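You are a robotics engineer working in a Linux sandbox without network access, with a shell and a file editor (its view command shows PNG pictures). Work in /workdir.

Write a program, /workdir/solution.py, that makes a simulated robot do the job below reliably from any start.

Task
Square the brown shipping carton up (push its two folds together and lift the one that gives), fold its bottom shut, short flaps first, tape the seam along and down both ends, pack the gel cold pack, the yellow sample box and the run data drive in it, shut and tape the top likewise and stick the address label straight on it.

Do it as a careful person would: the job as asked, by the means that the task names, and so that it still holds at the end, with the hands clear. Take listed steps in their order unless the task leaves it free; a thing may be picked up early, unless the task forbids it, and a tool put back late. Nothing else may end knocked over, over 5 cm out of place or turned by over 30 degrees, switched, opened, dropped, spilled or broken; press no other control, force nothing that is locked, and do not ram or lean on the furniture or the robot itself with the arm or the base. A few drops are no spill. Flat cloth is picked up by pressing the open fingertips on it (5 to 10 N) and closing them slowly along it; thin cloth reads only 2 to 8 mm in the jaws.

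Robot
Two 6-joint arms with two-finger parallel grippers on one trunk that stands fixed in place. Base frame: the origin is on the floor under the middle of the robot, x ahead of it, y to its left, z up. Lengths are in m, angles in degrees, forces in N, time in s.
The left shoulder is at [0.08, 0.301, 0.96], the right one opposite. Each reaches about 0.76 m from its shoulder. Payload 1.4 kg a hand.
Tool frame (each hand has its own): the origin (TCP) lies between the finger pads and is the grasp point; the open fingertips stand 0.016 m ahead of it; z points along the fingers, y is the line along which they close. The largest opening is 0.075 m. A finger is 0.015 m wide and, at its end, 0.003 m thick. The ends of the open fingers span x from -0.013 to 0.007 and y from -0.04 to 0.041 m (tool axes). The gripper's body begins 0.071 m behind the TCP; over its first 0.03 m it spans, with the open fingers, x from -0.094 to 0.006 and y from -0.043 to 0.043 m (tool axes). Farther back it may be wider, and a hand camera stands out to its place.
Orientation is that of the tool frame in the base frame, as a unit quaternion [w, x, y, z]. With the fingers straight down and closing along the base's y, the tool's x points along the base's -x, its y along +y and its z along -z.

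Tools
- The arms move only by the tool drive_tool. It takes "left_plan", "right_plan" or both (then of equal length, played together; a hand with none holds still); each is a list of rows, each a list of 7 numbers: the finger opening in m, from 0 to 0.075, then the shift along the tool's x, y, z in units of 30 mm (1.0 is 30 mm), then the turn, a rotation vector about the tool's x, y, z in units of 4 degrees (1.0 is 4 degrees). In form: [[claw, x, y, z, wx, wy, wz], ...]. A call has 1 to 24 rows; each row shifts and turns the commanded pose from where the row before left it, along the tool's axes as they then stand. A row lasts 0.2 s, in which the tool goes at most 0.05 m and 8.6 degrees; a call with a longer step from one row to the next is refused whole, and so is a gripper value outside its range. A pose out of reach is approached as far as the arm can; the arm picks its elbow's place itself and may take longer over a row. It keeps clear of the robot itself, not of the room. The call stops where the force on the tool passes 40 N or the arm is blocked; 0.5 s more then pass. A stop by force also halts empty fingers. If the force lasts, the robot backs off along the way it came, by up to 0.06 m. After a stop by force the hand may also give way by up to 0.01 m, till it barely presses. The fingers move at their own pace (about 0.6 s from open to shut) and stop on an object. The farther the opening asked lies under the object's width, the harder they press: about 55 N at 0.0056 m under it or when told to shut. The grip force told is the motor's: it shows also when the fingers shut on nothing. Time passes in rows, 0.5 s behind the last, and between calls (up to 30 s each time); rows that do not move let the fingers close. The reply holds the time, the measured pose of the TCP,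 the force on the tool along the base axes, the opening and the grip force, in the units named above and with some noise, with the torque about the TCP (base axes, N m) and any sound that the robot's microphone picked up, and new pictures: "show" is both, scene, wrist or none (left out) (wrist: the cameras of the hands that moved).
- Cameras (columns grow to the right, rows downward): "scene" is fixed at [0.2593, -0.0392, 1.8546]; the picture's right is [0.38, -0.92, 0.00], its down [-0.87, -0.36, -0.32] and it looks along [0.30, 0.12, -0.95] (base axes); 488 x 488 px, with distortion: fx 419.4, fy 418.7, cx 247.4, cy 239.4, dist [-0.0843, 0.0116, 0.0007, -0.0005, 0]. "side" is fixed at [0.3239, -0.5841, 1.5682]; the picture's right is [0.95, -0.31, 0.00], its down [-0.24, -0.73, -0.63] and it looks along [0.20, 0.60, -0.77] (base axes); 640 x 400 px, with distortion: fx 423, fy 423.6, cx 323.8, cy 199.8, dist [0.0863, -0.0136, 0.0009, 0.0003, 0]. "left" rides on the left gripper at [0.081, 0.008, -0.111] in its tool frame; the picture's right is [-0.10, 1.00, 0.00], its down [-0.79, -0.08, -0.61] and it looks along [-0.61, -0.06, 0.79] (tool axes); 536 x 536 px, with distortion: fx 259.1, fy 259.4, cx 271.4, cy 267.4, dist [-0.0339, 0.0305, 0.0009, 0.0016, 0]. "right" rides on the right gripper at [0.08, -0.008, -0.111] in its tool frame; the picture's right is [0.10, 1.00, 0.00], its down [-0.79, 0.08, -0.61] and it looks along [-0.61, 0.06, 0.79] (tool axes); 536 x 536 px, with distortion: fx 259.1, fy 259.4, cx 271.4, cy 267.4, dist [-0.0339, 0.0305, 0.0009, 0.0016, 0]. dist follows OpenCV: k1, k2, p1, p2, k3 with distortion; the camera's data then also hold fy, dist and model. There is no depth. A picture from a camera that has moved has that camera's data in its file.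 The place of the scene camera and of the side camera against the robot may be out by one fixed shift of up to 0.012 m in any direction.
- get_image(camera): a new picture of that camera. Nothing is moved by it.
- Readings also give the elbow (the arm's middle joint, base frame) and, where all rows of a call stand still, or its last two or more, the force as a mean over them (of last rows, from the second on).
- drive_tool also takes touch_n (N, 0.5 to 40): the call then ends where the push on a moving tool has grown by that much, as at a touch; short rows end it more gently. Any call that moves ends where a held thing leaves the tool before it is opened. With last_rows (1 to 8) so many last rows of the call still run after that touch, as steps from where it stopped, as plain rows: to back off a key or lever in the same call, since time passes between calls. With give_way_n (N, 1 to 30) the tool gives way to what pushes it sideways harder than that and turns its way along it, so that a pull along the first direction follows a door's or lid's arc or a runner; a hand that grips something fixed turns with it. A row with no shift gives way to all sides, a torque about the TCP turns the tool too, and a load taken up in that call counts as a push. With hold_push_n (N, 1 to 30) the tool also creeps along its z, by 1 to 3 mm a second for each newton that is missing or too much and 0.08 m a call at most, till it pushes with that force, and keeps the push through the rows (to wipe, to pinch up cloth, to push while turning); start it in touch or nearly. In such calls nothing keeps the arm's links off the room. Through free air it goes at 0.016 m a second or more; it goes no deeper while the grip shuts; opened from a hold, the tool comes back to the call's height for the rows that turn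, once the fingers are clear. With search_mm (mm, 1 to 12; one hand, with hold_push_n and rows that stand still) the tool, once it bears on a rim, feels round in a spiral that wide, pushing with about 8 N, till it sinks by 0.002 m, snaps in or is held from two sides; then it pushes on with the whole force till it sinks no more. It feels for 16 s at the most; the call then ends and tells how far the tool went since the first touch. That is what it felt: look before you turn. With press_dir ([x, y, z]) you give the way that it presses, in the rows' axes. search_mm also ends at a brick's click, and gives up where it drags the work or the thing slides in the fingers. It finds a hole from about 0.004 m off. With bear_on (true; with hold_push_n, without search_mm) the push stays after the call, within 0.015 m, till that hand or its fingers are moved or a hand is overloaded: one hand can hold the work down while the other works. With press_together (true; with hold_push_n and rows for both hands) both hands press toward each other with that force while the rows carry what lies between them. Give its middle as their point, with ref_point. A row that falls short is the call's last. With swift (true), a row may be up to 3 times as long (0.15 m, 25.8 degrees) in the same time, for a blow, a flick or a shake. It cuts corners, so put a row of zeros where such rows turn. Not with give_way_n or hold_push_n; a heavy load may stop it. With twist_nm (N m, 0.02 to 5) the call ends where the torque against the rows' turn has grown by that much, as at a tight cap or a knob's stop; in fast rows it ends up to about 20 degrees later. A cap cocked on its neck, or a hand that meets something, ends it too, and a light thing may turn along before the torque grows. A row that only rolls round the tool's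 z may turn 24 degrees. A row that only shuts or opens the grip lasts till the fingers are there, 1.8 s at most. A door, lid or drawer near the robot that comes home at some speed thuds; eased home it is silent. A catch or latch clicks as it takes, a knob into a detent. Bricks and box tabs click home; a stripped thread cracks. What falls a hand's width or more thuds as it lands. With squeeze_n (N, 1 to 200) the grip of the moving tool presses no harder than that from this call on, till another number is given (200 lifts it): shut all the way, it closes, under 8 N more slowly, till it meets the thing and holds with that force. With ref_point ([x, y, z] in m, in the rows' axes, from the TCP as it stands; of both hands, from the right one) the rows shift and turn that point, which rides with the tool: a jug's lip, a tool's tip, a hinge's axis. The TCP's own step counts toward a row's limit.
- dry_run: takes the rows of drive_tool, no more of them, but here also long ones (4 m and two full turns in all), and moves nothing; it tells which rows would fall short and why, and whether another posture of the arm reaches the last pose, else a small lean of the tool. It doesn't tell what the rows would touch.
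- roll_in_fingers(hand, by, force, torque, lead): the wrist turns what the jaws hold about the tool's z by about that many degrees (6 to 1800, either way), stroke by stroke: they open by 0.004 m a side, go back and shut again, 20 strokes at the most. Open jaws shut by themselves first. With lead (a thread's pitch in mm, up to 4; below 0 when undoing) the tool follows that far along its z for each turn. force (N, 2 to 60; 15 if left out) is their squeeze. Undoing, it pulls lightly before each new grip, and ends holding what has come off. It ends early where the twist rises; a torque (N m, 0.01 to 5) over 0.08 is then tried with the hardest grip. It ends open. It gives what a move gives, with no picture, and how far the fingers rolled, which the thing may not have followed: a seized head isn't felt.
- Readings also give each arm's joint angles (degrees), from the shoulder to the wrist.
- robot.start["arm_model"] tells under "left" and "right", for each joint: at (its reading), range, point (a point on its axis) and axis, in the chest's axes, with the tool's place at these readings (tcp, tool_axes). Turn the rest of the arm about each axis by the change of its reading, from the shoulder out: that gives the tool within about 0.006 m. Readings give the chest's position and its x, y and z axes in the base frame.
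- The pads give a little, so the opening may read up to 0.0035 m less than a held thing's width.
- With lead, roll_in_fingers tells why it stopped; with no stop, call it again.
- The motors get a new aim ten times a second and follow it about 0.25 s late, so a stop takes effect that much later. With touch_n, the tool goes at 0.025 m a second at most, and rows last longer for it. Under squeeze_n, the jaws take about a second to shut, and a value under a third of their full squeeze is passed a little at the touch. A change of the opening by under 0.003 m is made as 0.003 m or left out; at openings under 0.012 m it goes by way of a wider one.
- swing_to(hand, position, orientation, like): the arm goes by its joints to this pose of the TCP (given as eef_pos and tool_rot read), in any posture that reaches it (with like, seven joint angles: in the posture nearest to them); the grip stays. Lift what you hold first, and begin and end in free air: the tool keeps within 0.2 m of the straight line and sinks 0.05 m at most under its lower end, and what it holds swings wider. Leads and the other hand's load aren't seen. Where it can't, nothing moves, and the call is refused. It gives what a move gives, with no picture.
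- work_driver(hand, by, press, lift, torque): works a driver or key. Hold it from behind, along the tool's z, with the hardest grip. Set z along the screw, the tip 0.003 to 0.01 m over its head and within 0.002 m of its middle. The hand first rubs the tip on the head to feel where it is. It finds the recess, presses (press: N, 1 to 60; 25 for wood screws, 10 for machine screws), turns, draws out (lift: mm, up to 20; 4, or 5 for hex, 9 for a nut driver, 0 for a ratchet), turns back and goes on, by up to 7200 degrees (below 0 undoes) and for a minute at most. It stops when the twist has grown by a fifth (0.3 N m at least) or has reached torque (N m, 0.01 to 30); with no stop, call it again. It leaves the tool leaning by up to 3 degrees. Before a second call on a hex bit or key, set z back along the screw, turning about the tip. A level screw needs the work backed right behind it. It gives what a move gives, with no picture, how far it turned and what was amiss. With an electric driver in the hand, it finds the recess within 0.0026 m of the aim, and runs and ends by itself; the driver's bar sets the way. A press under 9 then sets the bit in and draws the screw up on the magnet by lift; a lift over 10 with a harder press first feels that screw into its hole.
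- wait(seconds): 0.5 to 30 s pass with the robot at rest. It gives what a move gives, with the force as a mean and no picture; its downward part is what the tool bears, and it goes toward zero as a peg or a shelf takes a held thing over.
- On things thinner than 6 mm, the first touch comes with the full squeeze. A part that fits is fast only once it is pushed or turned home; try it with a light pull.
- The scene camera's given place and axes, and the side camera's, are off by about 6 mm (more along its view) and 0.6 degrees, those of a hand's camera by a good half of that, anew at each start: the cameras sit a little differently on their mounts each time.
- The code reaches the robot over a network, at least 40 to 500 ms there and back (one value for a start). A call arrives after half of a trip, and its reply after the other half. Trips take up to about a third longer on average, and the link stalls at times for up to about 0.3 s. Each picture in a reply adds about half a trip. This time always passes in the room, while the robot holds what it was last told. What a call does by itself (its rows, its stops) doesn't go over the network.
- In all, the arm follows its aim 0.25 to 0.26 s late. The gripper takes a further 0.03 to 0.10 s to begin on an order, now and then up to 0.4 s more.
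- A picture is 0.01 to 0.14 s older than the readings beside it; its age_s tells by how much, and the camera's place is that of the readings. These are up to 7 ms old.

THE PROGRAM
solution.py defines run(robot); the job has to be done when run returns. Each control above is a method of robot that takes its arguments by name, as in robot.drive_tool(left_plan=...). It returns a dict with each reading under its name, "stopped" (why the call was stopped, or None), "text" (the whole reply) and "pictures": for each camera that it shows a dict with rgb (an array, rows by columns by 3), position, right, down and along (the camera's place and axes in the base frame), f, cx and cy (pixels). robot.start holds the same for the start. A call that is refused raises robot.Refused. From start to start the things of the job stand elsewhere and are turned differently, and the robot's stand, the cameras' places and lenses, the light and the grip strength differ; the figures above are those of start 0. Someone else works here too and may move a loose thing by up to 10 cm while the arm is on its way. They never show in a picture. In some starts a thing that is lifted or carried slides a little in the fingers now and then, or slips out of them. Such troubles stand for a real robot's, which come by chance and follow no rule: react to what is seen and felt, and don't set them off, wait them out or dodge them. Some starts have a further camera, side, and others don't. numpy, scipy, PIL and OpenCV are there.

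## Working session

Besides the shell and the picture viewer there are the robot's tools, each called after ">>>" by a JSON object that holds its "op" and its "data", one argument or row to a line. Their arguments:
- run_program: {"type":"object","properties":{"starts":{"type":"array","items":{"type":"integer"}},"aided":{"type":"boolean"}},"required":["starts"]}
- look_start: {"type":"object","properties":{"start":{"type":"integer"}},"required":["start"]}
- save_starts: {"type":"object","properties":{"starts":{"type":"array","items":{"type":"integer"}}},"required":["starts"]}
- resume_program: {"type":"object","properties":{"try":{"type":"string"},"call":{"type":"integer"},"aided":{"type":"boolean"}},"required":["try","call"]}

Start 0 reads:
time: 0.0
left_eef_pos: [0.2442, 0.3102, 1.0123]
left_tool_rot: [0.003, 0.007, 1.0, 0.004]
left_wrist_force: [-0.4, 0.0, 0.8]
left_moment: [0.01, 0.01, -0.01]
left_grip_width: 0.0749
left_finger_force: 0.1
left_joint angles: [-2.1, -9.6, 0.0, 105.9, 83.2, 90.4, -2.9]
left_elbow: [0.036, 0.2989, 1.2201]
right_eef_pos: [0.272, -0.0006, 0.9624]
right_tool_rot: [-0.002, -0.002, 1.0, 0.005]
right_wrist_force: [0.4, -0.2, -0.6]
right_moment: [0.03, 0.0, -0.01]
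right_grip_width: 0.0749
right_finger_force: 0.0
right_joint angles: [49.3, 27.3, 0.0, 74.7, 77.7, 89.6, 49.1]
right_elbow: [0.1521, -0.1931, 1.195]
chest position: [0.0001, 0.0, 0.96]
chest axes: [[1.0, 0.0, 0.0], [0.0, 1.0, 0.0], [0.0, 0.0, 1.0]]
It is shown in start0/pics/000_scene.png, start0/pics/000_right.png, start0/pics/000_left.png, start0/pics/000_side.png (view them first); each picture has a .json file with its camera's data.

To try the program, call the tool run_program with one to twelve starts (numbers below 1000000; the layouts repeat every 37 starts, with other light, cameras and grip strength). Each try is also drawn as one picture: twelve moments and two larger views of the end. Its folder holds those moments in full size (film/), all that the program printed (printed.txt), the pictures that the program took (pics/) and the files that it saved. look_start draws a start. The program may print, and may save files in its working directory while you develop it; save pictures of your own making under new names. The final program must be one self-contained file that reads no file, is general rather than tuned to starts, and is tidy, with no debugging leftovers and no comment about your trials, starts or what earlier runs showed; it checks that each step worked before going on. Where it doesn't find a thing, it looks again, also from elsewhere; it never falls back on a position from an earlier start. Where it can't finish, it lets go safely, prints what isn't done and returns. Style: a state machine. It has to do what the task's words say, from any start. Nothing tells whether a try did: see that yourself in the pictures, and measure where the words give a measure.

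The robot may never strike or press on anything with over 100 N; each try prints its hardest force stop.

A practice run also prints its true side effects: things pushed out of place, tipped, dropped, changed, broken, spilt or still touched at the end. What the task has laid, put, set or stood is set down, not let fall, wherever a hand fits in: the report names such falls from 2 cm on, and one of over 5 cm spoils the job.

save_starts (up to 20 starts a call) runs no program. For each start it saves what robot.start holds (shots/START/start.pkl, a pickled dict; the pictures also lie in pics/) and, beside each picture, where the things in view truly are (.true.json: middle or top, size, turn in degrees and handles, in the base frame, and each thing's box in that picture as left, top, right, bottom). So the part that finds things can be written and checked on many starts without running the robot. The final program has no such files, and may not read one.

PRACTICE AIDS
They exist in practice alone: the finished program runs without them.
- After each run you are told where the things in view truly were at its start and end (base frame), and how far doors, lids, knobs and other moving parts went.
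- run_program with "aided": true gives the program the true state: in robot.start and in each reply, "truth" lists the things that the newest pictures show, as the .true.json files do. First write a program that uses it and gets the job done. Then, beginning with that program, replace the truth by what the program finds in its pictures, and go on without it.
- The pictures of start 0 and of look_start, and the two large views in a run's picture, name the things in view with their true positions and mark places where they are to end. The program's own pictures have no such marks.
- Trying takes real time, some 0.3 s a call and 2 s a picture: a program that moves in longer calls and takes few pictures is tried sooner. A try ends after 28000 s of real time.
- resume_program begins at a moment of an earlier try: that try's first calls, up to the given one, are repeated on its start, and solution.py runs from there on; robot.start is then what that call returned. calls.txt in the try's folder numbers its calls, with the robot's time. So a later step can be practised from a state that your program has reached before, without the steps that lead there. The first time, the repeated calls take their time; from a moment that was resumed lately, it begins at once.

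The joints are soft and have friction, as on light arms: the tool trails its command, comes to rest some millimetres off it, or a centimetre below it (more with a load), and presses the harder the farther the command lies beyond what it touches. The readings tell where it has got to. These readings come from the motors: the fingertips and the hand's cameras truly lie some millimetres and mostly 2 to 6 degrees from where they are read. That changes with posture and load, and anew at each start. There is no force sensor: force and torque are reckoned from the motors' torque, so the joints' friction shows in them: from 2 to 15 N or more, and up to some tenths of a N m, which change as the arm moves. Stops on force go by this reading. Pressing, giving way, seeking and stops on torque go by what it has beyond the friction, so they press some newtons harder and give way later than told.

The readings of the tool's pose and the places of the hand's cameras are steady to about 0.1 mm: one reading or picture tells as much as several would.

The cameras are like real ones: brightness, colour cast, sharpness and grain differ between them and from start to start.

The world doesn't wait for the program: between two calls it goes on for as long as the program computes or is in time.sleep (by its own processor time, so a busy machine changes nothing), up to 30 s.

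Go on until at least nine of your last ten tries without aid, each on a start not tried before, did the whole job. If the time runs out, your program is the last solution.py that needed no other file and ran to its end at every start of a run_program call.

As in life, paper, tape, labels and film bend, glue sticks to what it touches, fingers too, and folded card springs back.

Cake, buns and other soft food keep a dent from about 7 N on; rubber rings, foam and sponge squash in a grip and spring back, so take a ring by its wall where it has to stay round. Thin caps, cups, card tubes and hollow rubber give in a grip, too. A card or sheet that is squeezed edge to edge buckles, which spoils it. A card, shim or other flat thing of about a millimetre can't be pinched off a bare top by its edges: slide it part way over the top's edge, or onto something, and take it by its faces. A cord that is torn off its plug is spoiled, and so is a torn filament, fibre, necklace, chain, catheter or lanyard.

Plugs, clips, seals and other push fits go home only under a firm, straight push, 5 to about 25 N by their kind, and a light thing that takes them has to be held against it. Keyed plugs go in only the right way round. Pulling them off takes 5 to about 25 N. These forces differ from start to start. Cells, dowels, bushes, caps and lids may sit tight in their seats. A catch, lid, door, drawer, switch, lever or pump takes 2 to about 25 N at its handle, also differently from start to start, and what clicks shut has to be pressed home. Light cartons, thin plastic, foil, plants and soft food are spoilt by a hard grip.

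```bash
cd /workdir; ls -laR . | head -50; cat start0/pics/*.json; nproc; free -g; python3 -V
```

```text
.:
total 16
drwxr-xr-x  4 agent agent 4096 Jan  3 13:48 .
drwxr-xr-x 22 root  root  4096 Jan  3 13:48 ..
drwxr-xr-x  2 agent agent 4096 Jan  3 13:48 pics
drwxr-xr-x  3 agent agent 4096 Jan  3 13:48 start0

./pics:
total 8
drwxr-xr-x 2 agent agent 4096 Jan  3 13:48 .
drwxr-xr-x 4 agent agent 4096 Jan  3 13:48 ..

./start0:
total 12
drwxr-xr-x 3 agent agent 4096 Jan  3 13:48 .
drwxr-xr-x 4 agent agent 4096 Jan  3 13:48 ..
drwxr-xr-x 2 agent agent 4096 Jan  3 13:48 pics

./start0/pics:
total 1604
drwxr-xr-x 2 agent agent   4096 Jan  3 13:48 .
drwxr-xr-x 3 agent agent   4096 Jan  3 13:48 ..
-rw-r--r-- 1 agent agent    275 Jan  1  1970 000_left.json
-rw-r--r-- 1 agent agent 419947 Jan  1  1970 000_left.png
-rw-r--r-- 1 agent agent    277 Jan  1  1970 000_right.json
-rw-r--r-- 1 agent agent 385266 Jan  1  1970 000_right.png
-rw-r--r-- 1 agent agent    277 Jan  1  1970 000_scene.json
-rw-r--r-- 1 agent agent 409879 Jan  1  1970 000_scene.png
-rw-r--r-- 1 agent agent    274 Jan  1  1970 000_side.json
-rw-r--r-- 1 agent agent 392511 Jan  1  1970 000_side.png
{"position": [0.1643, 0.318, 1.1223], "right": [0.1109, 0.9938, 0.0094], "down": [0.7817, -0.0931, 0.6167], "along": [0.6138, -0.061, -0.7871], "f": 259.1, "cx": 271.4, "cy": 267.4, "fy": 259.4, "dist": [-0.0339, 0.0305, 0.0009, 0.0016, 0], "model": "radial", "age_s": 0.045}{"position": [0.1919, -0.0098, 1.0736], "right": [-0.1016, 0.9948, 0.0096], "down": [0.7887, 0.0748, 0.6101], "along": [0.6063, 0.0696, -0.7923], "f": 259.1, "cx": 271.4, "cy": 267.4, "fy": 259.4, "dist": [-0.0339, 0.0305, 0.0009, 0.0016, 0], "model": "radial", "age_s": 0.039}{"position": [0.2593, -0.0392, 1.8546], "right": [0.383, -0.9237, 0.0], "down":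 [-0.8746, -0.3626, -0.3219], "along": [0.2974, 0.1233, -0.9468], "f": 419.4, "cx": 247.4, "cy": 239.4, "fy": 418.7, "dist": [-0.0843, 0.0116, 0.0007, -0.0005, 0], "model": "radial", "age_s": 0.099}{"position": [0.3239, -0.5841, 1.5682], "right": [0.95, -0.3123, 0.0], "down": [-0.2413, -0.734, -0.6349], "along": [0.1983, 0.6031, -0.7726], "f": 423.0, "cx": 323.8, "cy": 199.8, "fy": 423.6, "dist": [0.0863, -0.0136, 0.0009, 0.0003, 0], "model": "radial", "age_s": 0.077}2
               total        used        free      shared  buff/cache   available
Mem:               3           0           3           0           0           3
Swap:              0           0           0
Python 3.13.15
```

View /workdir/start0/pics/000_scene.png

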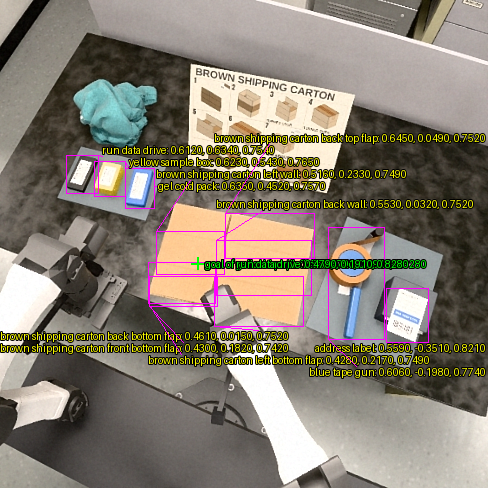

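View /workdir/start0/pics/000_side.png

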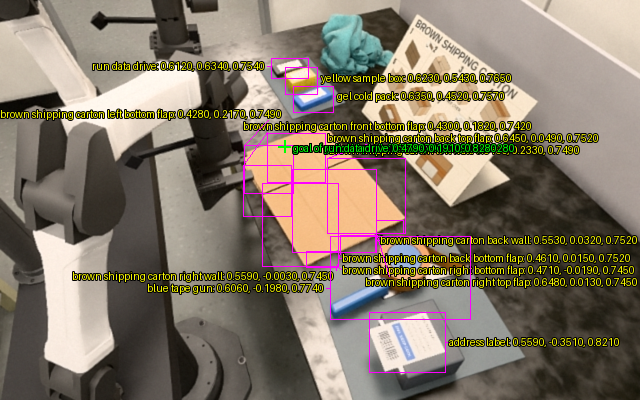

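View /workdir/start0/pics/000_left.png

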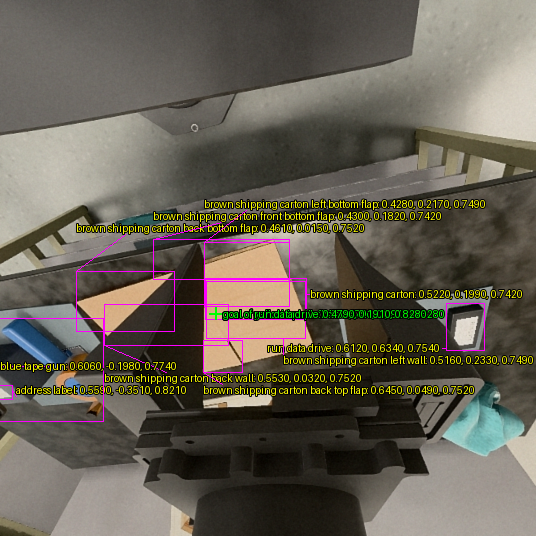

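View /workdir/start0/pics/000_right.png

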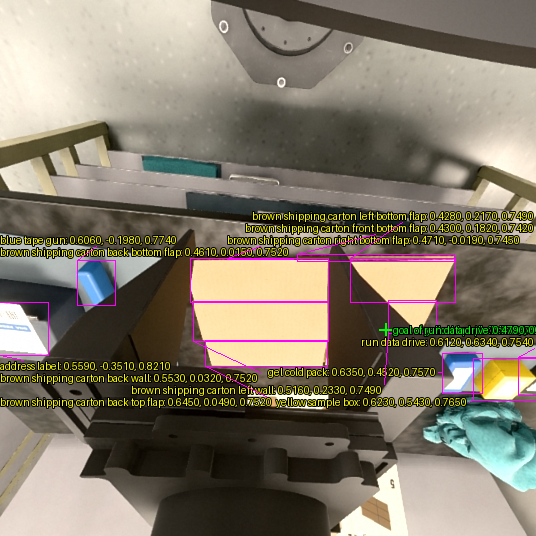

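>>> {"op": "save_starts", "data": {
  "starts": [0,1,2,3,4,5,6,7,8,9,10,11,12,13,14,15,16,17,18,19]
}}

```text
shots/0: start.pkl, pics/000_scene.true.json, pics/000_right.true.json, pics/000_left.true.json, pics/000_side.true.json
shots/1: start.pkl, pics/000_scene.true.json, pics/000_right.true.json, pics/000_left.true.json, pics/000_side.true.json
shots/2: start.pkl, pics/000_scene.true.json, pics/000_right.true.json, pics/000_left.true.json, pics/000_side.true.json
shots/3: start.pkl, pics/000_scene.true.json, pics/000_right.true.json, pics/000_left.true.json, pics/000_side.true.json
shots/4: start.pkl, pics/000_scene.true.json, pics/000_right.true.json, pics/000_left.true.json, pics/000_side.true.json
shots/5: start.pkl, pics/000_scene.true.json, pics/000_right.true.json, pics/000_left.true.json, pics/000_side.true.json
shots/6: start.pkl, pics/000_scene.true.json, pics/000_right.true.json, pics/000_left.true.json, pics/000_side.true.json
shots/7: start.pkl, pics/000_scene.true.json, pics/000_right.true.json, pics/000_left.true.json, pics/000_side.true.json
shots/8: start.pkl, pics/000_scene.true.json, pics/000_right.true.json, pics/000_left.true.json, pics/000_side.true.json
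shots/9: start.pkl, pics/000_scene.true.json, pics/000_right.true.json, pics/000_left.true.json, pics/000_side.true.json
shots/10: start.pkl, pics/000_scene.true.json, pics/000_right.true.json, pics/000_left.true.json, pics/000_side.true.json
shots/11: start.pkl, pics/000_scene.true.json, pics/000_right.true.json, pics/000_left.true.json, pics/000_side.true.json
shots/12: start.pkl, pics/000_scene.true.json, pics/000_right.true.json, pics/000_left.true.json, pics/000_side.true.json
shots/13: start.pkl, pics/000_scene.true.json, pics/000_right.true.json, pics/000_left.true.json, pics/000_side.true.json
shots/14: start.pkl, pics/000_scene.true.json, pics/000_right.true.json, pics/000_left.true.json, pics/000_side.true.json
shots/15: start.pkl, pics/000_scene.true.json, pics/000_right.true.json, pics/000_left.true.json, pics/000_side.true.json
shots/16: start.pkl, pics/000_scene.true.json, pics/000_right.true.json, pics/000_left.true.json, pics/000_side.true.json
shots/17: start.pkl, pics/000_scene.true.json, pics/000_right.true.json, pics/000_left.true.json, pics/000_side.true.json
shots/18: start.pkl, pics/000_scene.true.json, pics/000_right.true.json, pics/000_left.true.json, pics/000_side.true.json
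shots/19: start.pkl, pics/000_scene.true.json, pics/000_right.true.json, pics/000_left.true.json, pics/000_side.true.json
```

```bash
cd /workdir; ls -R shots/0; python3 -c "
import pickle,json
s=pickle.load(open('shots/0/start.pkl','rb'))
for k,v in s.items():
    if k=='pictures':
        for c,p in v.items(): print(c,{a:(b.shape if a=='rgb' else b) for a,b in p.items()})
    else: print(k,':',v)
for c in ['scene','left','side']:
    print(c)
    t=json.load(open('shots/0/pics/000_%s.true.json'%c))
    if isinstance(t,dict):
        for k,v in t.items(): print(k,v)
    else:
        for v in t: print(v)
"
```

```text
shots/0:
pics
start.pkl

shots/0/pics:
000_left.json
000_left.png
000_left.true.json
000_right.json
000_right.png
000_right.true.json
000_scene.json
000_scene.png
000_scene.true.json
000_side.json
000_side.png
000_side.true.json
stopped : None
text : time: 0.0
left_eef_pos: [0.2442, 0.3102, 1.0123]
left_tool_rot: [0.003, 0.007, 1.0, 0.004]
left_wrist_force: [-0.4, 0.0, 0.8]
left_moment: [0.01, 0.01, -0.01]
left_grip_width: 0.0749
left_finger_force: 0.1
left_joint angles: [-2.1, -9.6, 0.0, 105.9, 83.2, 90.4, -2.9]
left_elbow: [0.036, 0.2989, 1.2201]
right_eef_pos: [0.272, -0.0006, 0.9624]
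right_tool_rot: [-0.002, -0.002, 1.0, 0.005]
right_wrist_force: [0.4, -0.2, -0.6]
right_moment: [0.03, 0.0, -0.01]
right_grip_width: 0.0749
right_finger_force: 0.0
right_joint angles: [49.3, 27.3, 0.0, 74.7, 77.7, 89.6, 49.1]
right_elbow: [0.1521, -0.1931, 1.195]
chest position: [0.0001, 0.0, 0.96]
chest axes: [[1.0, 0.0, 0.0], [0.0, 1.0, 0.0], [0.0, 0.0, 1.0]]
time : 0.0
left_eef_pos : [0.2442, 0.3102, 1.0123]
left_tool_rot : [0.003, 0.007, 1.0, 0.004]
left_wrist_force : [-0.4, 0.0, 0.8]
left_moment : [0.01, 0.01, -0.01]
left_grip_width : 0.0749
left_finger_force : 0.1
left_joint angles : [-2.1, -9.6, 0.0, 105.9, 83.2, 90.4, -2.9]
left_elbow : [0.036, 0.2989, 1.2201]
right_eef_pos : [0.272, -0.0006, 0.9624]
right_tool_rot : [-0.002, -0.002, 1.0, 0.005]
right_wrist_force : [0.4, -0.2, -0.6]
right_moment : [0.03, 0.0, -0.01]
right_grip_width : 0.0749
right_finger_force : 0.0
right_joint angles : [49.3, 27.3, 0.0, 74.7, 77.7, 89.6, 49.1]
right_elbow : [0.1521, -0.1931, 1.195]
chest position : [0.0001, 0.0, 0.96]
chest axes : [[1.0, 0.0, 0.0], [0.0, 1.0, 0.0], [0.0, 0.0, 1.0]]
scene {'position': array([ 0.2593, -0.0392,  1.8546]), 'right': array([ 0.383 , -0.9237,  0.    ]), 'down': array([-0.8746, -0.3626, -0.3219]), 'along': array([ 0.2974,  0.1233, -0.9468]), 'f': 419.4, 'cx': 247.4, 'cy': 239.4, 'fy': 418.7, 'dist': array([-0.0843,  0.0116,  0.0007, -0.0005,  0.    ]), 'model': 'radial', 'age_s': 0.099, 'rgb': (488, 488, 3)}
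right {'position': array([ 0.1919, -0.0098,  1.0736]), 'right': array([-0.1016,  0.9948,  0.0096]), 'down': array([0.7887, 0.0748, 0.6101]), 'along': array([ 0.6063,  0.0696, -0.7923]), 'f': 259.1, 'cx': 271.4, 'cy': 267.4, 'fy': 259.4, 'dist': array([-0.0339,  0.0305,  0.0009,  0.0016,  0.    ]), 'model': 'radial', 'age_s': 0.039, 'rgb': (536, 536, 3)}
left {'position': array([0.1643, 0.318 , 1.1223]), 'right': array([0.1109, 0.9938, 0.0094]), 'down': array([ 0.7817, -0.0931,  0.6167]), 'along': array([ 0.6138, -0.061 , -0.7871]), 'f': 259.1, 'cx': 271.4, 'cy': 267.4, 'fy': 259.4, 'dist': array([-0.0339,  0.0305,  0.0009,  0.0016,  0.    ]), 'model': 'radial', 'age_s': 0.045, 'rgb': (536, 536, 3)}
side {'position': array([ 0.3239, -0.5841,  1.5682]), 'right': array([ 0.95  , -0.3123,  0.    ]), 'down': array([-0.2413, -0.734 , -0.6349]), 'along': array([ 0.1983,  0.6031, -0.7726]), 'f': 423.0, 'cx': 323.8, 'cy': 199.8, 'fy': 423.6, 'dist': array([ 0.0863, -0.0136,  0.0009,  0.0003,  0.    ]), 'model': 'radial', 'age_s': 0.077, 'rgb': (400, 640, 3)}
arm_model : {'left': {'at': [-2.1, -9.58, 0.0, 105.92, 83.19, 90.45, -2.87], 'range': [[-148.0, 173.0], [-88.0, 118.0], [0.0, 0.0], [2.0, 175.0], [-88.0, 88.0], [2.0, 178.0], [-118.0, 118.0]], 'point': [[0.06, 0.3, -0.0409], [0.08, 0.3007, 0.0], [0.08, 0.3007, 0.0], [0.0361, 0.2991, 0.2603], [0.2861, 0.3083, 0.2929], [0.3261, 0.3098, 0.2192], [0.2869, 0.3086, 0.1836]], 'axis': [[0.0, 0.0, -1.0], [-0.0366, 0.9993, 0.0], [0.0, 0.0, 0.0], [-0.0366, 0.9993, 0.0], [-0.0366, 0.9993, 0.0], [0.9993, 0.0366, 0.0081], [-0.0078, -0.0081, 0.9999]], 'slides': [False, False, False, False, False, False, False], 'tcp': [0.244, 0.3102, 0.0522], 'tool_axes': [[-0.9999, 0.0135, -0.0077], [0.0135, 0.9999, 0.0082], [0.0078, 0.0081, -0.9999]]}, 'right':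 {'at': [49.31, 27.27, 0.0, 74.72, 77.74, 89.56, 49.08], 'range': [[-148.0, 173.0], [-88.0, 118.0], [0.0, 0.0], [2.0, 175.0], [-88.0, 88.0], [2.0, 178.0], [-118.0, 118.0]], 'point': [[0.06, -0.3, -0.0409], [0.073, -0.2848, 0.0], [0.073, -0.2848, 0.0], [0.1519, -0.1931, 0.2347], [0.3163, -0.0019, 0.2424], [0.3422, 0.0283, 0.1686], [0.3164, -0.0014, 0.1331]], 'axis': [[0.0, 0.0, 1.0], [-0.7583, 0.6519, 0.0], [0.0, 0.0, 0.0], [-0.7583, 0.6519, 0.0], [-0.7583, 0.6519, 0.0], [-0.6519, -0.7583, -0.0046], [-0.0029, 0.0085, -1.0]], 'slides': [False, False, False, False, False, False, False], 'tcp': [0.272, -0.0004, 0.0023], 'tool_axes': [[-1.0, -0.0041, 0.0028], [-0.0041, 1.0, 0.0086], [-0.0029, 0.0085, -1.0]]}}
scene
time_s 0.0
things [{'name': 'brown shipping carton', 'centre': [0.522, 0.199, 0.742], 'size': [0.24, 0.101, 0.004], 'yaw': -80.0, 'tilt': 0, 'foot_top_z': [0.74, 0.743]}, {'name': 'gel cold pack', 'centre': [0.635, 0.452, 0.757], 'size': [0.115, 0.056, 0.024], 'yaw': 14.0, 'tilt': 0, 'foot_top_z': [0.745, 0.769], 'box': [125, 168, 154, 208]}, {'name': 'brown shipping carton inside', 'top': [0.479, 0.191, 0.828], 'size': [0.228, 0.158], 'yaw': -80.0}, {'name': 'yellow sample box', 'centre': [0.623, 0.543, 0.765], 'size': [0.085, 0.056, 0.04], 'yaw': 10.0, 'tilt': 0, 'foot_top_z': [0.745, 0.785], 'box': [94, 161, 125, 196]}, {'name': 'run data drive', 'centre': [0.612, 0.634, 0.754], 'size': [0.11, 0.054, 0.018], 'yaw': 7.0, 'tilt': 0, 'foot_top_z': [0.745, 0.763], 'box': [66, 155, 98, 193]}, {'name': 'address label', 'centre': [0.559, -0.351, 0.821], 'size': [0.076, 0.114, 0.0], 'yaw': -91.0, 'tilt': 0, 'foot_top_z': [0.82, 0.821], 'box': [386, 288, 428, 342]}, {'name': 'brown shipping carton back bottom flap', 'centre': [0.461, 0.015, 0.752], 'handles': [[0.434, -0.03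, 0.752]], 'moves': 'turns', 'axis': [0.18, -0.98, 0.0], 'pivot': [0.503, 0.023, 0.752], 'now': 0.0, 'shut_open': [90.0, 0.0], 'box': [214, 276, 303, 326]}, {'name': 'brown shipping carton right bottom flap', 'centre': [0.471, -0.019, 0.745], 'handles': [[0.432, 0.002, 0.744]], 'moves': 'turns', 'axis': [-0.18, 0.98, -0.03], 'pivot': [0.513, -0.011, 0.745], 'now': -0.0, 'shut_open': [90.0, 0.0]}, {'name': 'brown shipping carton front bottom flap', 'centre': [0.43, 0.182, 0.742], 'handles': [[0.389, 0.214, 0.742]], 'moves': 'turns', 'axis': [-0.18, 0.98, 0.0], 'pivot': [0.473, 0.19, 0.742], 'now': 0.0, 'shut_open': [90.0, 0.0], 'box': [149, 276, 217, 306]}, {'name': 'brown shipping carton left bottom flap', 'centre': [0.428, 0.217, 0.749], 'handles': [[0.398, 0.184, 0.75]], 'moves': 'turns', 'axis': [0.18, -0.98, 0.03], 'pivot': [0.47, 0.225, 0.749], 'now': 0.0, 'shut_open': [90.0, 0.0], 'box': [148, 262, 215, 303]}, {'name': 'brown shipping carton back wall', 'centre': [0.553, 0.032, 0.752], 'moves': 'turns', 'axis': [-0.98, -0.18, 0.0], 'pivot': [0.575, -0.086, 0.75], 'now': 178.0, 'shut_open': [90.0, 0.0], 'box': [216, 240, 311, 295]}, {'name': 'brown shipping carton right wall', 'centre': [0.559, -0.003, 0.745], 'moves': 'turns', 'axis': [-0.98, -0.18, 0.0], 'pivot': [0.544, 0.081, 0.743], 'now': 2.0, 'shut_open': [90.0, 0.0]}, {'name': 'brown shipping carton left wall', 'centre': [0.516, 0.233, 0.749], 'moves': 'turns', 'axis': [-0.98, -0.18, 0.0], 'pivot': [0.531, 0.15, 0.75], 'now': 2.0, 'shut_open': [90.0, 0.0], 'box': [156, 231, 224, 274]}, {'name': 'brown shipping carton back top flap', 'centre': [0.645, 0.049, 0.752], 'handles': [[0.68, 0.055, 0.752]], 'moves': 'turns', 'axis': [-0.18, 0.98, 0.0], 'pivot': [0.603, 0.041, 0.752], 'now': 0.0, 'shut_open': [90.0,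 0.0], 'box': [225, 213, 314, 258]}, {'name': 'brown shipping carton right top flap', 'centre': [0.648, 0.013, 0.745], 'handles': [[0.682, 0.02, 0.745]], 'moves': 'turns', 'axis': [0.18, -0.98, 0.03], 'pivot': [0.605, 0.006, 0.745], 'now': -0.0, 'shut_open': [90.0, 0.0]}, {'name': 'blue tape gun', 'centre': [0.606, -0.198, 0.774], 'size': [0.307, 0.125, 0.058], 'yaw': 9.0, 'tilt': 0, 'foot_top_z': [0.745, 0.803], 'handles': [[0.516, -0.229, 0.774]], 'box': [328, 227, 384, 339]}]
left
time_s 0.0
things [{'name': 'brown shipping carton', 'centre': [0.522, 0.199, 0.742], 'size': [0.24, 0.101, 0.004], 'yaw': -80.0, 'tilt': 0, 'foot_top_z': [0.74, 0.743], 'box': [205, 278, 306, 319]}, {'name': 'gel cold pack', 'centre': [0.635, 0.452, 0.757], 'size': [0.115, 0.056, 0.024], 'yaw': 14.0, 'tilt': 0, 'foot_top_z': [0.745, 0.769]}, {'name': 'brown shipping carton inside', 'top': [0.479, 0.191, 0.828], 'size': [0.228, 0.158], 'yaw': -80.0}, {'name': 'yellow sample box', 'centre': [0.623, 0.543, 0.765], 'size': [0.085, 0.056, 0.04], 'yaw': 10.0, 'tilt': 0, 'foot_top_z': [0.745, 0.785]}, {'name': 'run data drive', 'centre': [0.612, 0.634, 0.754], 'size': [0.11, 0.054, 0.018], 'yaw': 7.0, 'tilt': 0, 'foot_top_z': [0.745, 0.763], 'box': [446, 303, 484, 350]}, {'name': 'address label', 'centre': [0.559, -0.351, 0.821], 'size': [0.076, 0.114, 0.0], 'yaw': -91.0, 'tilt': 0, 'foot_top_z': [0.82, 0.821], 'box': [-4, 385, 12, 399]}, {'name': 'brown shipping carton back bottom flap', 'centre': [0.461, 0.015, 0.752], 'handles': [[0.434, -0.03, 0.752]], 'moves': 'turns', 'axis': [0.18, -0.98, 0.0], 'pivot': [0.503, 0.023, 0.752], 'now': 0.0, 'shut_open': [90.0, 0.0], 'box': [76, 271, 174, 331]}, {'name': 'brown shipping carton right bottom flap', 'centre': [0.471, -0.019, 0.745], 'handles': [[0.432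, 0.002, 0.744]], 'moves': 'turns', 'axis': [-0.18, 0.98, -0.03], 'pivot': [0.513, -0.011, 0.745], 'now': -0.0, 'shut_open': [90.0, 0.0]}, {'name': 'brown shipping carton front bottom flap', 'centre': [0.43, 0.182, 0.742], 'handles': [[0.389, 0.214, 0.742]], 'moves': 'turns', 'axis': [-0.18, 0.98, 0.0], 'pivot': [0.473, 0.19, 0.742], 'now': 0.0, 'shut_open': [90.0, 0.0], 'box': [153, 239, 289, 279]}, {'name': 'brown shipping carton left bottom flap', 'centre': [0.428, 0.217, 0.749], 'handles': [[0.398, 0.184, 0.75]], 'moves': 'turns', 'axis': [0.18, -0.98, 0.03], 'pivot': [0.47, 0.225, 0.749], 'now': 0.0, 'shut_open': [90.0, 0.0], 'box': [204, 242, 289, 306]}, {'name': 'brown shipping carton back wall', 'centre': [0.553, 0.032, 0.752], 'moves': 'turns', 'axis': [-0.98, -0.18, 0.0], 'pivot': [0.575, -0.086, 0.75], 'now': 178.0, 'shut_open': [90.0, 0.0], 'box': [104, 304, 228, 345]}, {'name': 'brown shipping carton right wall', 'centre': [0.559, -0.003, 0.745], 'moves': 'turns', 'axis': [-0.98, -0.18, 0.0], 'pivot': [0.544, 0.081, 0.743], 'now': 2.0, 'shut_open': [90.0, 0.0]}, {'name': 'brown shipping carton left wall', 'centre': [0.516, 0.233, 0.749], 'moves': 'turns', 'axis': [-0.98, -0.18, 0.0], 'pivot': [0.531, 0.15, 0.75], 'now': 2.0, 'shut_open': [90.0, 0.0], 'box': [206, 281, 305, 338]}, {'name': 'brown shipping carton back top flap', 'centre': [0.645, 0.049, 0.752], 'handles': [[0.68, 0.055, 0.752]], 'moves': 'turns', 'axis': [-0.18, 0.98, 0.0], 'pivot': [0.603, 0.041, 0.752], 'now': 0.0, 'shut_open': [90.0, 0.0], 'box': [203, 340, 242, 372]}, {'name': 'brown shipping carton right top flap', 'centre': [0.648, 0.013, 0.745], 'handles': [[0.682, 0.02, 0.745]], 'moves': 'turns', 'axis': [0.18, -0.98, 0.03], 'pivot': [0.605, 0.006, 0.745], 'now': -0.0, 'shut_open': [90.0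, 0.0]}, {'name': 'blue tape gun', 'centre': [0.606, -0.198, 0.774], 'size': [0.307, 0.125, 0.058], 'yaw': 9.0, 'tilt': 0, 'foot_top_z': [0.745, 0.803], 'handles': [[0.516, -0.229, 0.774]], 'box': [-2, 318, 103, 421]}]
side
time_s 0.0
things [{'name': 'brown shipping carton', 'centre': [0.522, 0.199, 0.742], 'size': [0.24, 0.101, 0.004], 'yaw': -80.0, 'tilt': 0, 'foot_top_z': [0.74, 0.743]}, {'name': 'gel cold pack', 'centre': [0.635, 0.452, 0.757], 'size': [0.115, 0.056, 0.024], 'yaw': 14.0, 'tilt': 0, 'foot_top_z': [0.745, 0.769], 'box': [293, 86, 333, 112]}, {'name': 'brown shipping carton inside', 'top': [0.479, 0.191, 0.828], 'size': [0.228, 0.158], 'yaw': -80.0}, {'name': 'yellow sample box', 'centre': [0.623, 0.543, 0.765], 'size': [0.085, 0.056, 0.04], 'yaw': 10.0, 'tilt': 0, 'foot_top_z': [0.745, 0.785], 'box': [285, 67, 317, 94]}, {'name': 'run data drive', 'centre': [0.612, 0.634, 0.754], 'size': [0.11, 0.054, 0.018], 'yaw': 7.0, 'tilt': 0, 'foot_top_z': [0.745, 0.763], 'box': [271, 58, 308, 78]}, {'name': 'address label', 'centre': [0.559, -0.351, 0.821], 'size': [0.076, 0.114, 0.0], 'yaw': -91.0, 'tilt': 0, 'foot_top_z': [0.82, 0.821], 'box': [369, 312, 445, 372]}, {'name': 'brown shipping carton back bottom flap', 'centre': [0.461, 0.015, 0.752], 'handles': [[0.434, -0.03, 0.752]], 'moves': 'turns', 'axis': [0.18, -0.98, 0.0], 'pivot': [0.503, 0.023, 0.752], 'now': 0.0, 'shut_open': [90.0, 0.0], 'box': [262, 183, 338, 266]}, {'name': 'brown shipping carton right bottom flap', 'centre': [0.471, -0.019, 0.745], 'handles': [[0.432, 0.002, 0.744]], 'moves': 'turns', 'axis': [-0.18, 0.98, -0.03], 'pivot': [0.513, -0.011, 0.745], 'now': -0.0, 'shut_open': [90.0, 0.0], 'box': [306, 251, 338, 267]}, {'name': 'brown shipping carton front bottom flap', 'centre': [0.43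, 0.182, 0.742], 'handles': [[0.389, 0.214, 0.742]], 'moves': 'turns', 'axis': [-0.18, 0.98, 0.0], 'pivot': [0.473, 0.19, 0.742], 'now': 0.0, 'shut_open': [90.0, 0.0], 'box': [243, 165, 291, 216]}, {'name': 'brown shipping carton left bottom flap', 'centre': [0.428, 0.217, 0.749], 'handles': [[0.398, 0.184, 0.75]], 'moves': 'turns', 'axis': [0.18, -0.98, 0.03], 'pivot': [0.47, 0.225, 0.749], 'now': 0.0, 'shut_open': [90.0, 0.0], 'box': [244, 145, 293, 193]}, {'name': 'brown shipping carton back wall', 'centre': [0.553, 0.032, 0.752], 'moves': 'turns', 'axis': [-0.98, -0.18, 0.0], 'pivot': [0.575, -0.086, 0.75], 'now': 178.0, 'shut_open': [90.0, 0.0], 'box': [292, 169, 376, 252]}, {'name': 'brown shipping carton right wall', 'centre': [0.559, -0.003, 0.745], 'moves': 'turns', 'axis': [-0.98, -0.18, 0.0], 'pivot': [0.544, 0.081, 0.743], 'now': 2.0, 'shut_open': [90.0, 0.0], 'box': [340, 235, 375, 252]}, {'name': 'brown shipping carton left wall', 'centre': [0.516, 0.233, 0.749], 'moves': 'turns', 'axis': [-0.98, -0.18, 0.0], 'pivot': [0.531, 0.15, 0.75], 'now': 2.0, 'shut_open': [90.0, 0.0], 'box': [267, 133, 325, 182]}, {'name': 'brown shipping carton back top flap', 'centre': [0.645, 0.049, 0.752], 'handles': [[0.68, 0.055, 0.752]], 'moves': 'turns', 'axis': [-0.18, 0.98, 0.0], 'pivot': [0.603, 0.041, 0.752], 'now': 0.0, 'shut_open': [90.0, 0.0], 'box': [327, 158, 405, 233]}, {'name': 'brown shipping carton right top flap', 'centre': [0.648, 0.013, 0.745], 'handles': [[0.682, 0.02, 0.745]], 'moves': 'turns', 'axis': [0.18, -0.98, 0.03], 'pivot': [0.605, 0.006, 0.745], 'now': -0.0, 'shut_open': [90.0, 0.0], 'box': [376, 220, 403, 233]}, {'name': 'blue tape gun', 'centre': [0.606, -0.198, 0.774], 'size': [0.307, 0.125, 0.058], 'yaw': 9.0, 'tilt': 0, 'foot_top_z': [0.745, 0.803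], 'handles': [[0.516, -0.229, 0.774]], 'box': [330, 236, 470, 319]}]
```

```bash
cd /workdir; mkdir -p v; cat > mont.py <<'E'
import sys
from PIL import Image, ImageDraw
def mont(files,out,cols=3,scale=1.0,labels=None):
    ims=[Image.open(f).convert('RGB') if isinstance(f,str) else f for f in files]
    ims=[i.resize((int(i.width*scale),int(i.height*scale)),Image.LANCZOS) for i in ims]
    w=max(i.width for i in ims);h=max(i.height for i in ims)
    rows=(len(ims)+cols-1)//cols
    M=Image.new('RGB',(w*cols,h*rows))
    d=ImageDraw.Draw(M)
    for k,i in enumerate(ims):
        M.paste(i,((k%cols)*w,(k//cols)*h))
        t=labels[k] if labels else (files[k][-28:] if isinstance(files[k],str) else str(k))
        d.rectangle([(k%cols)*w,(k//cols)*h,(k%cols)*w+6*len(t)+4,(k//cols)*h+12],fill=(0,0,0))
        d.text(((k%cols)*w+2,(k//cols)*h),t,fill=(255,255,0))
    M.save(out)
if __name__=='__main__':
    mont(sys.argv[4:],sys.argv[1],int(sys.argv[2]),float(sys.argv[3]))
E
python3 mont.py v/a.png 4 0.85 shots/{0,1,2,3,4,5,6,7,8,9,10,11}/pics/000_scene.png
python3 -c "
from PIL import Image
Image.open('shots/0/pics/000_scene.png').resize((1464,1464),Image.LANCZOS).save('v/b.png')
Image.open('shots/0/pics/000_side.png').resize((1600,1000),Image.LANCZOS).save('v/c.png')"
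```

```text
(no output)
```

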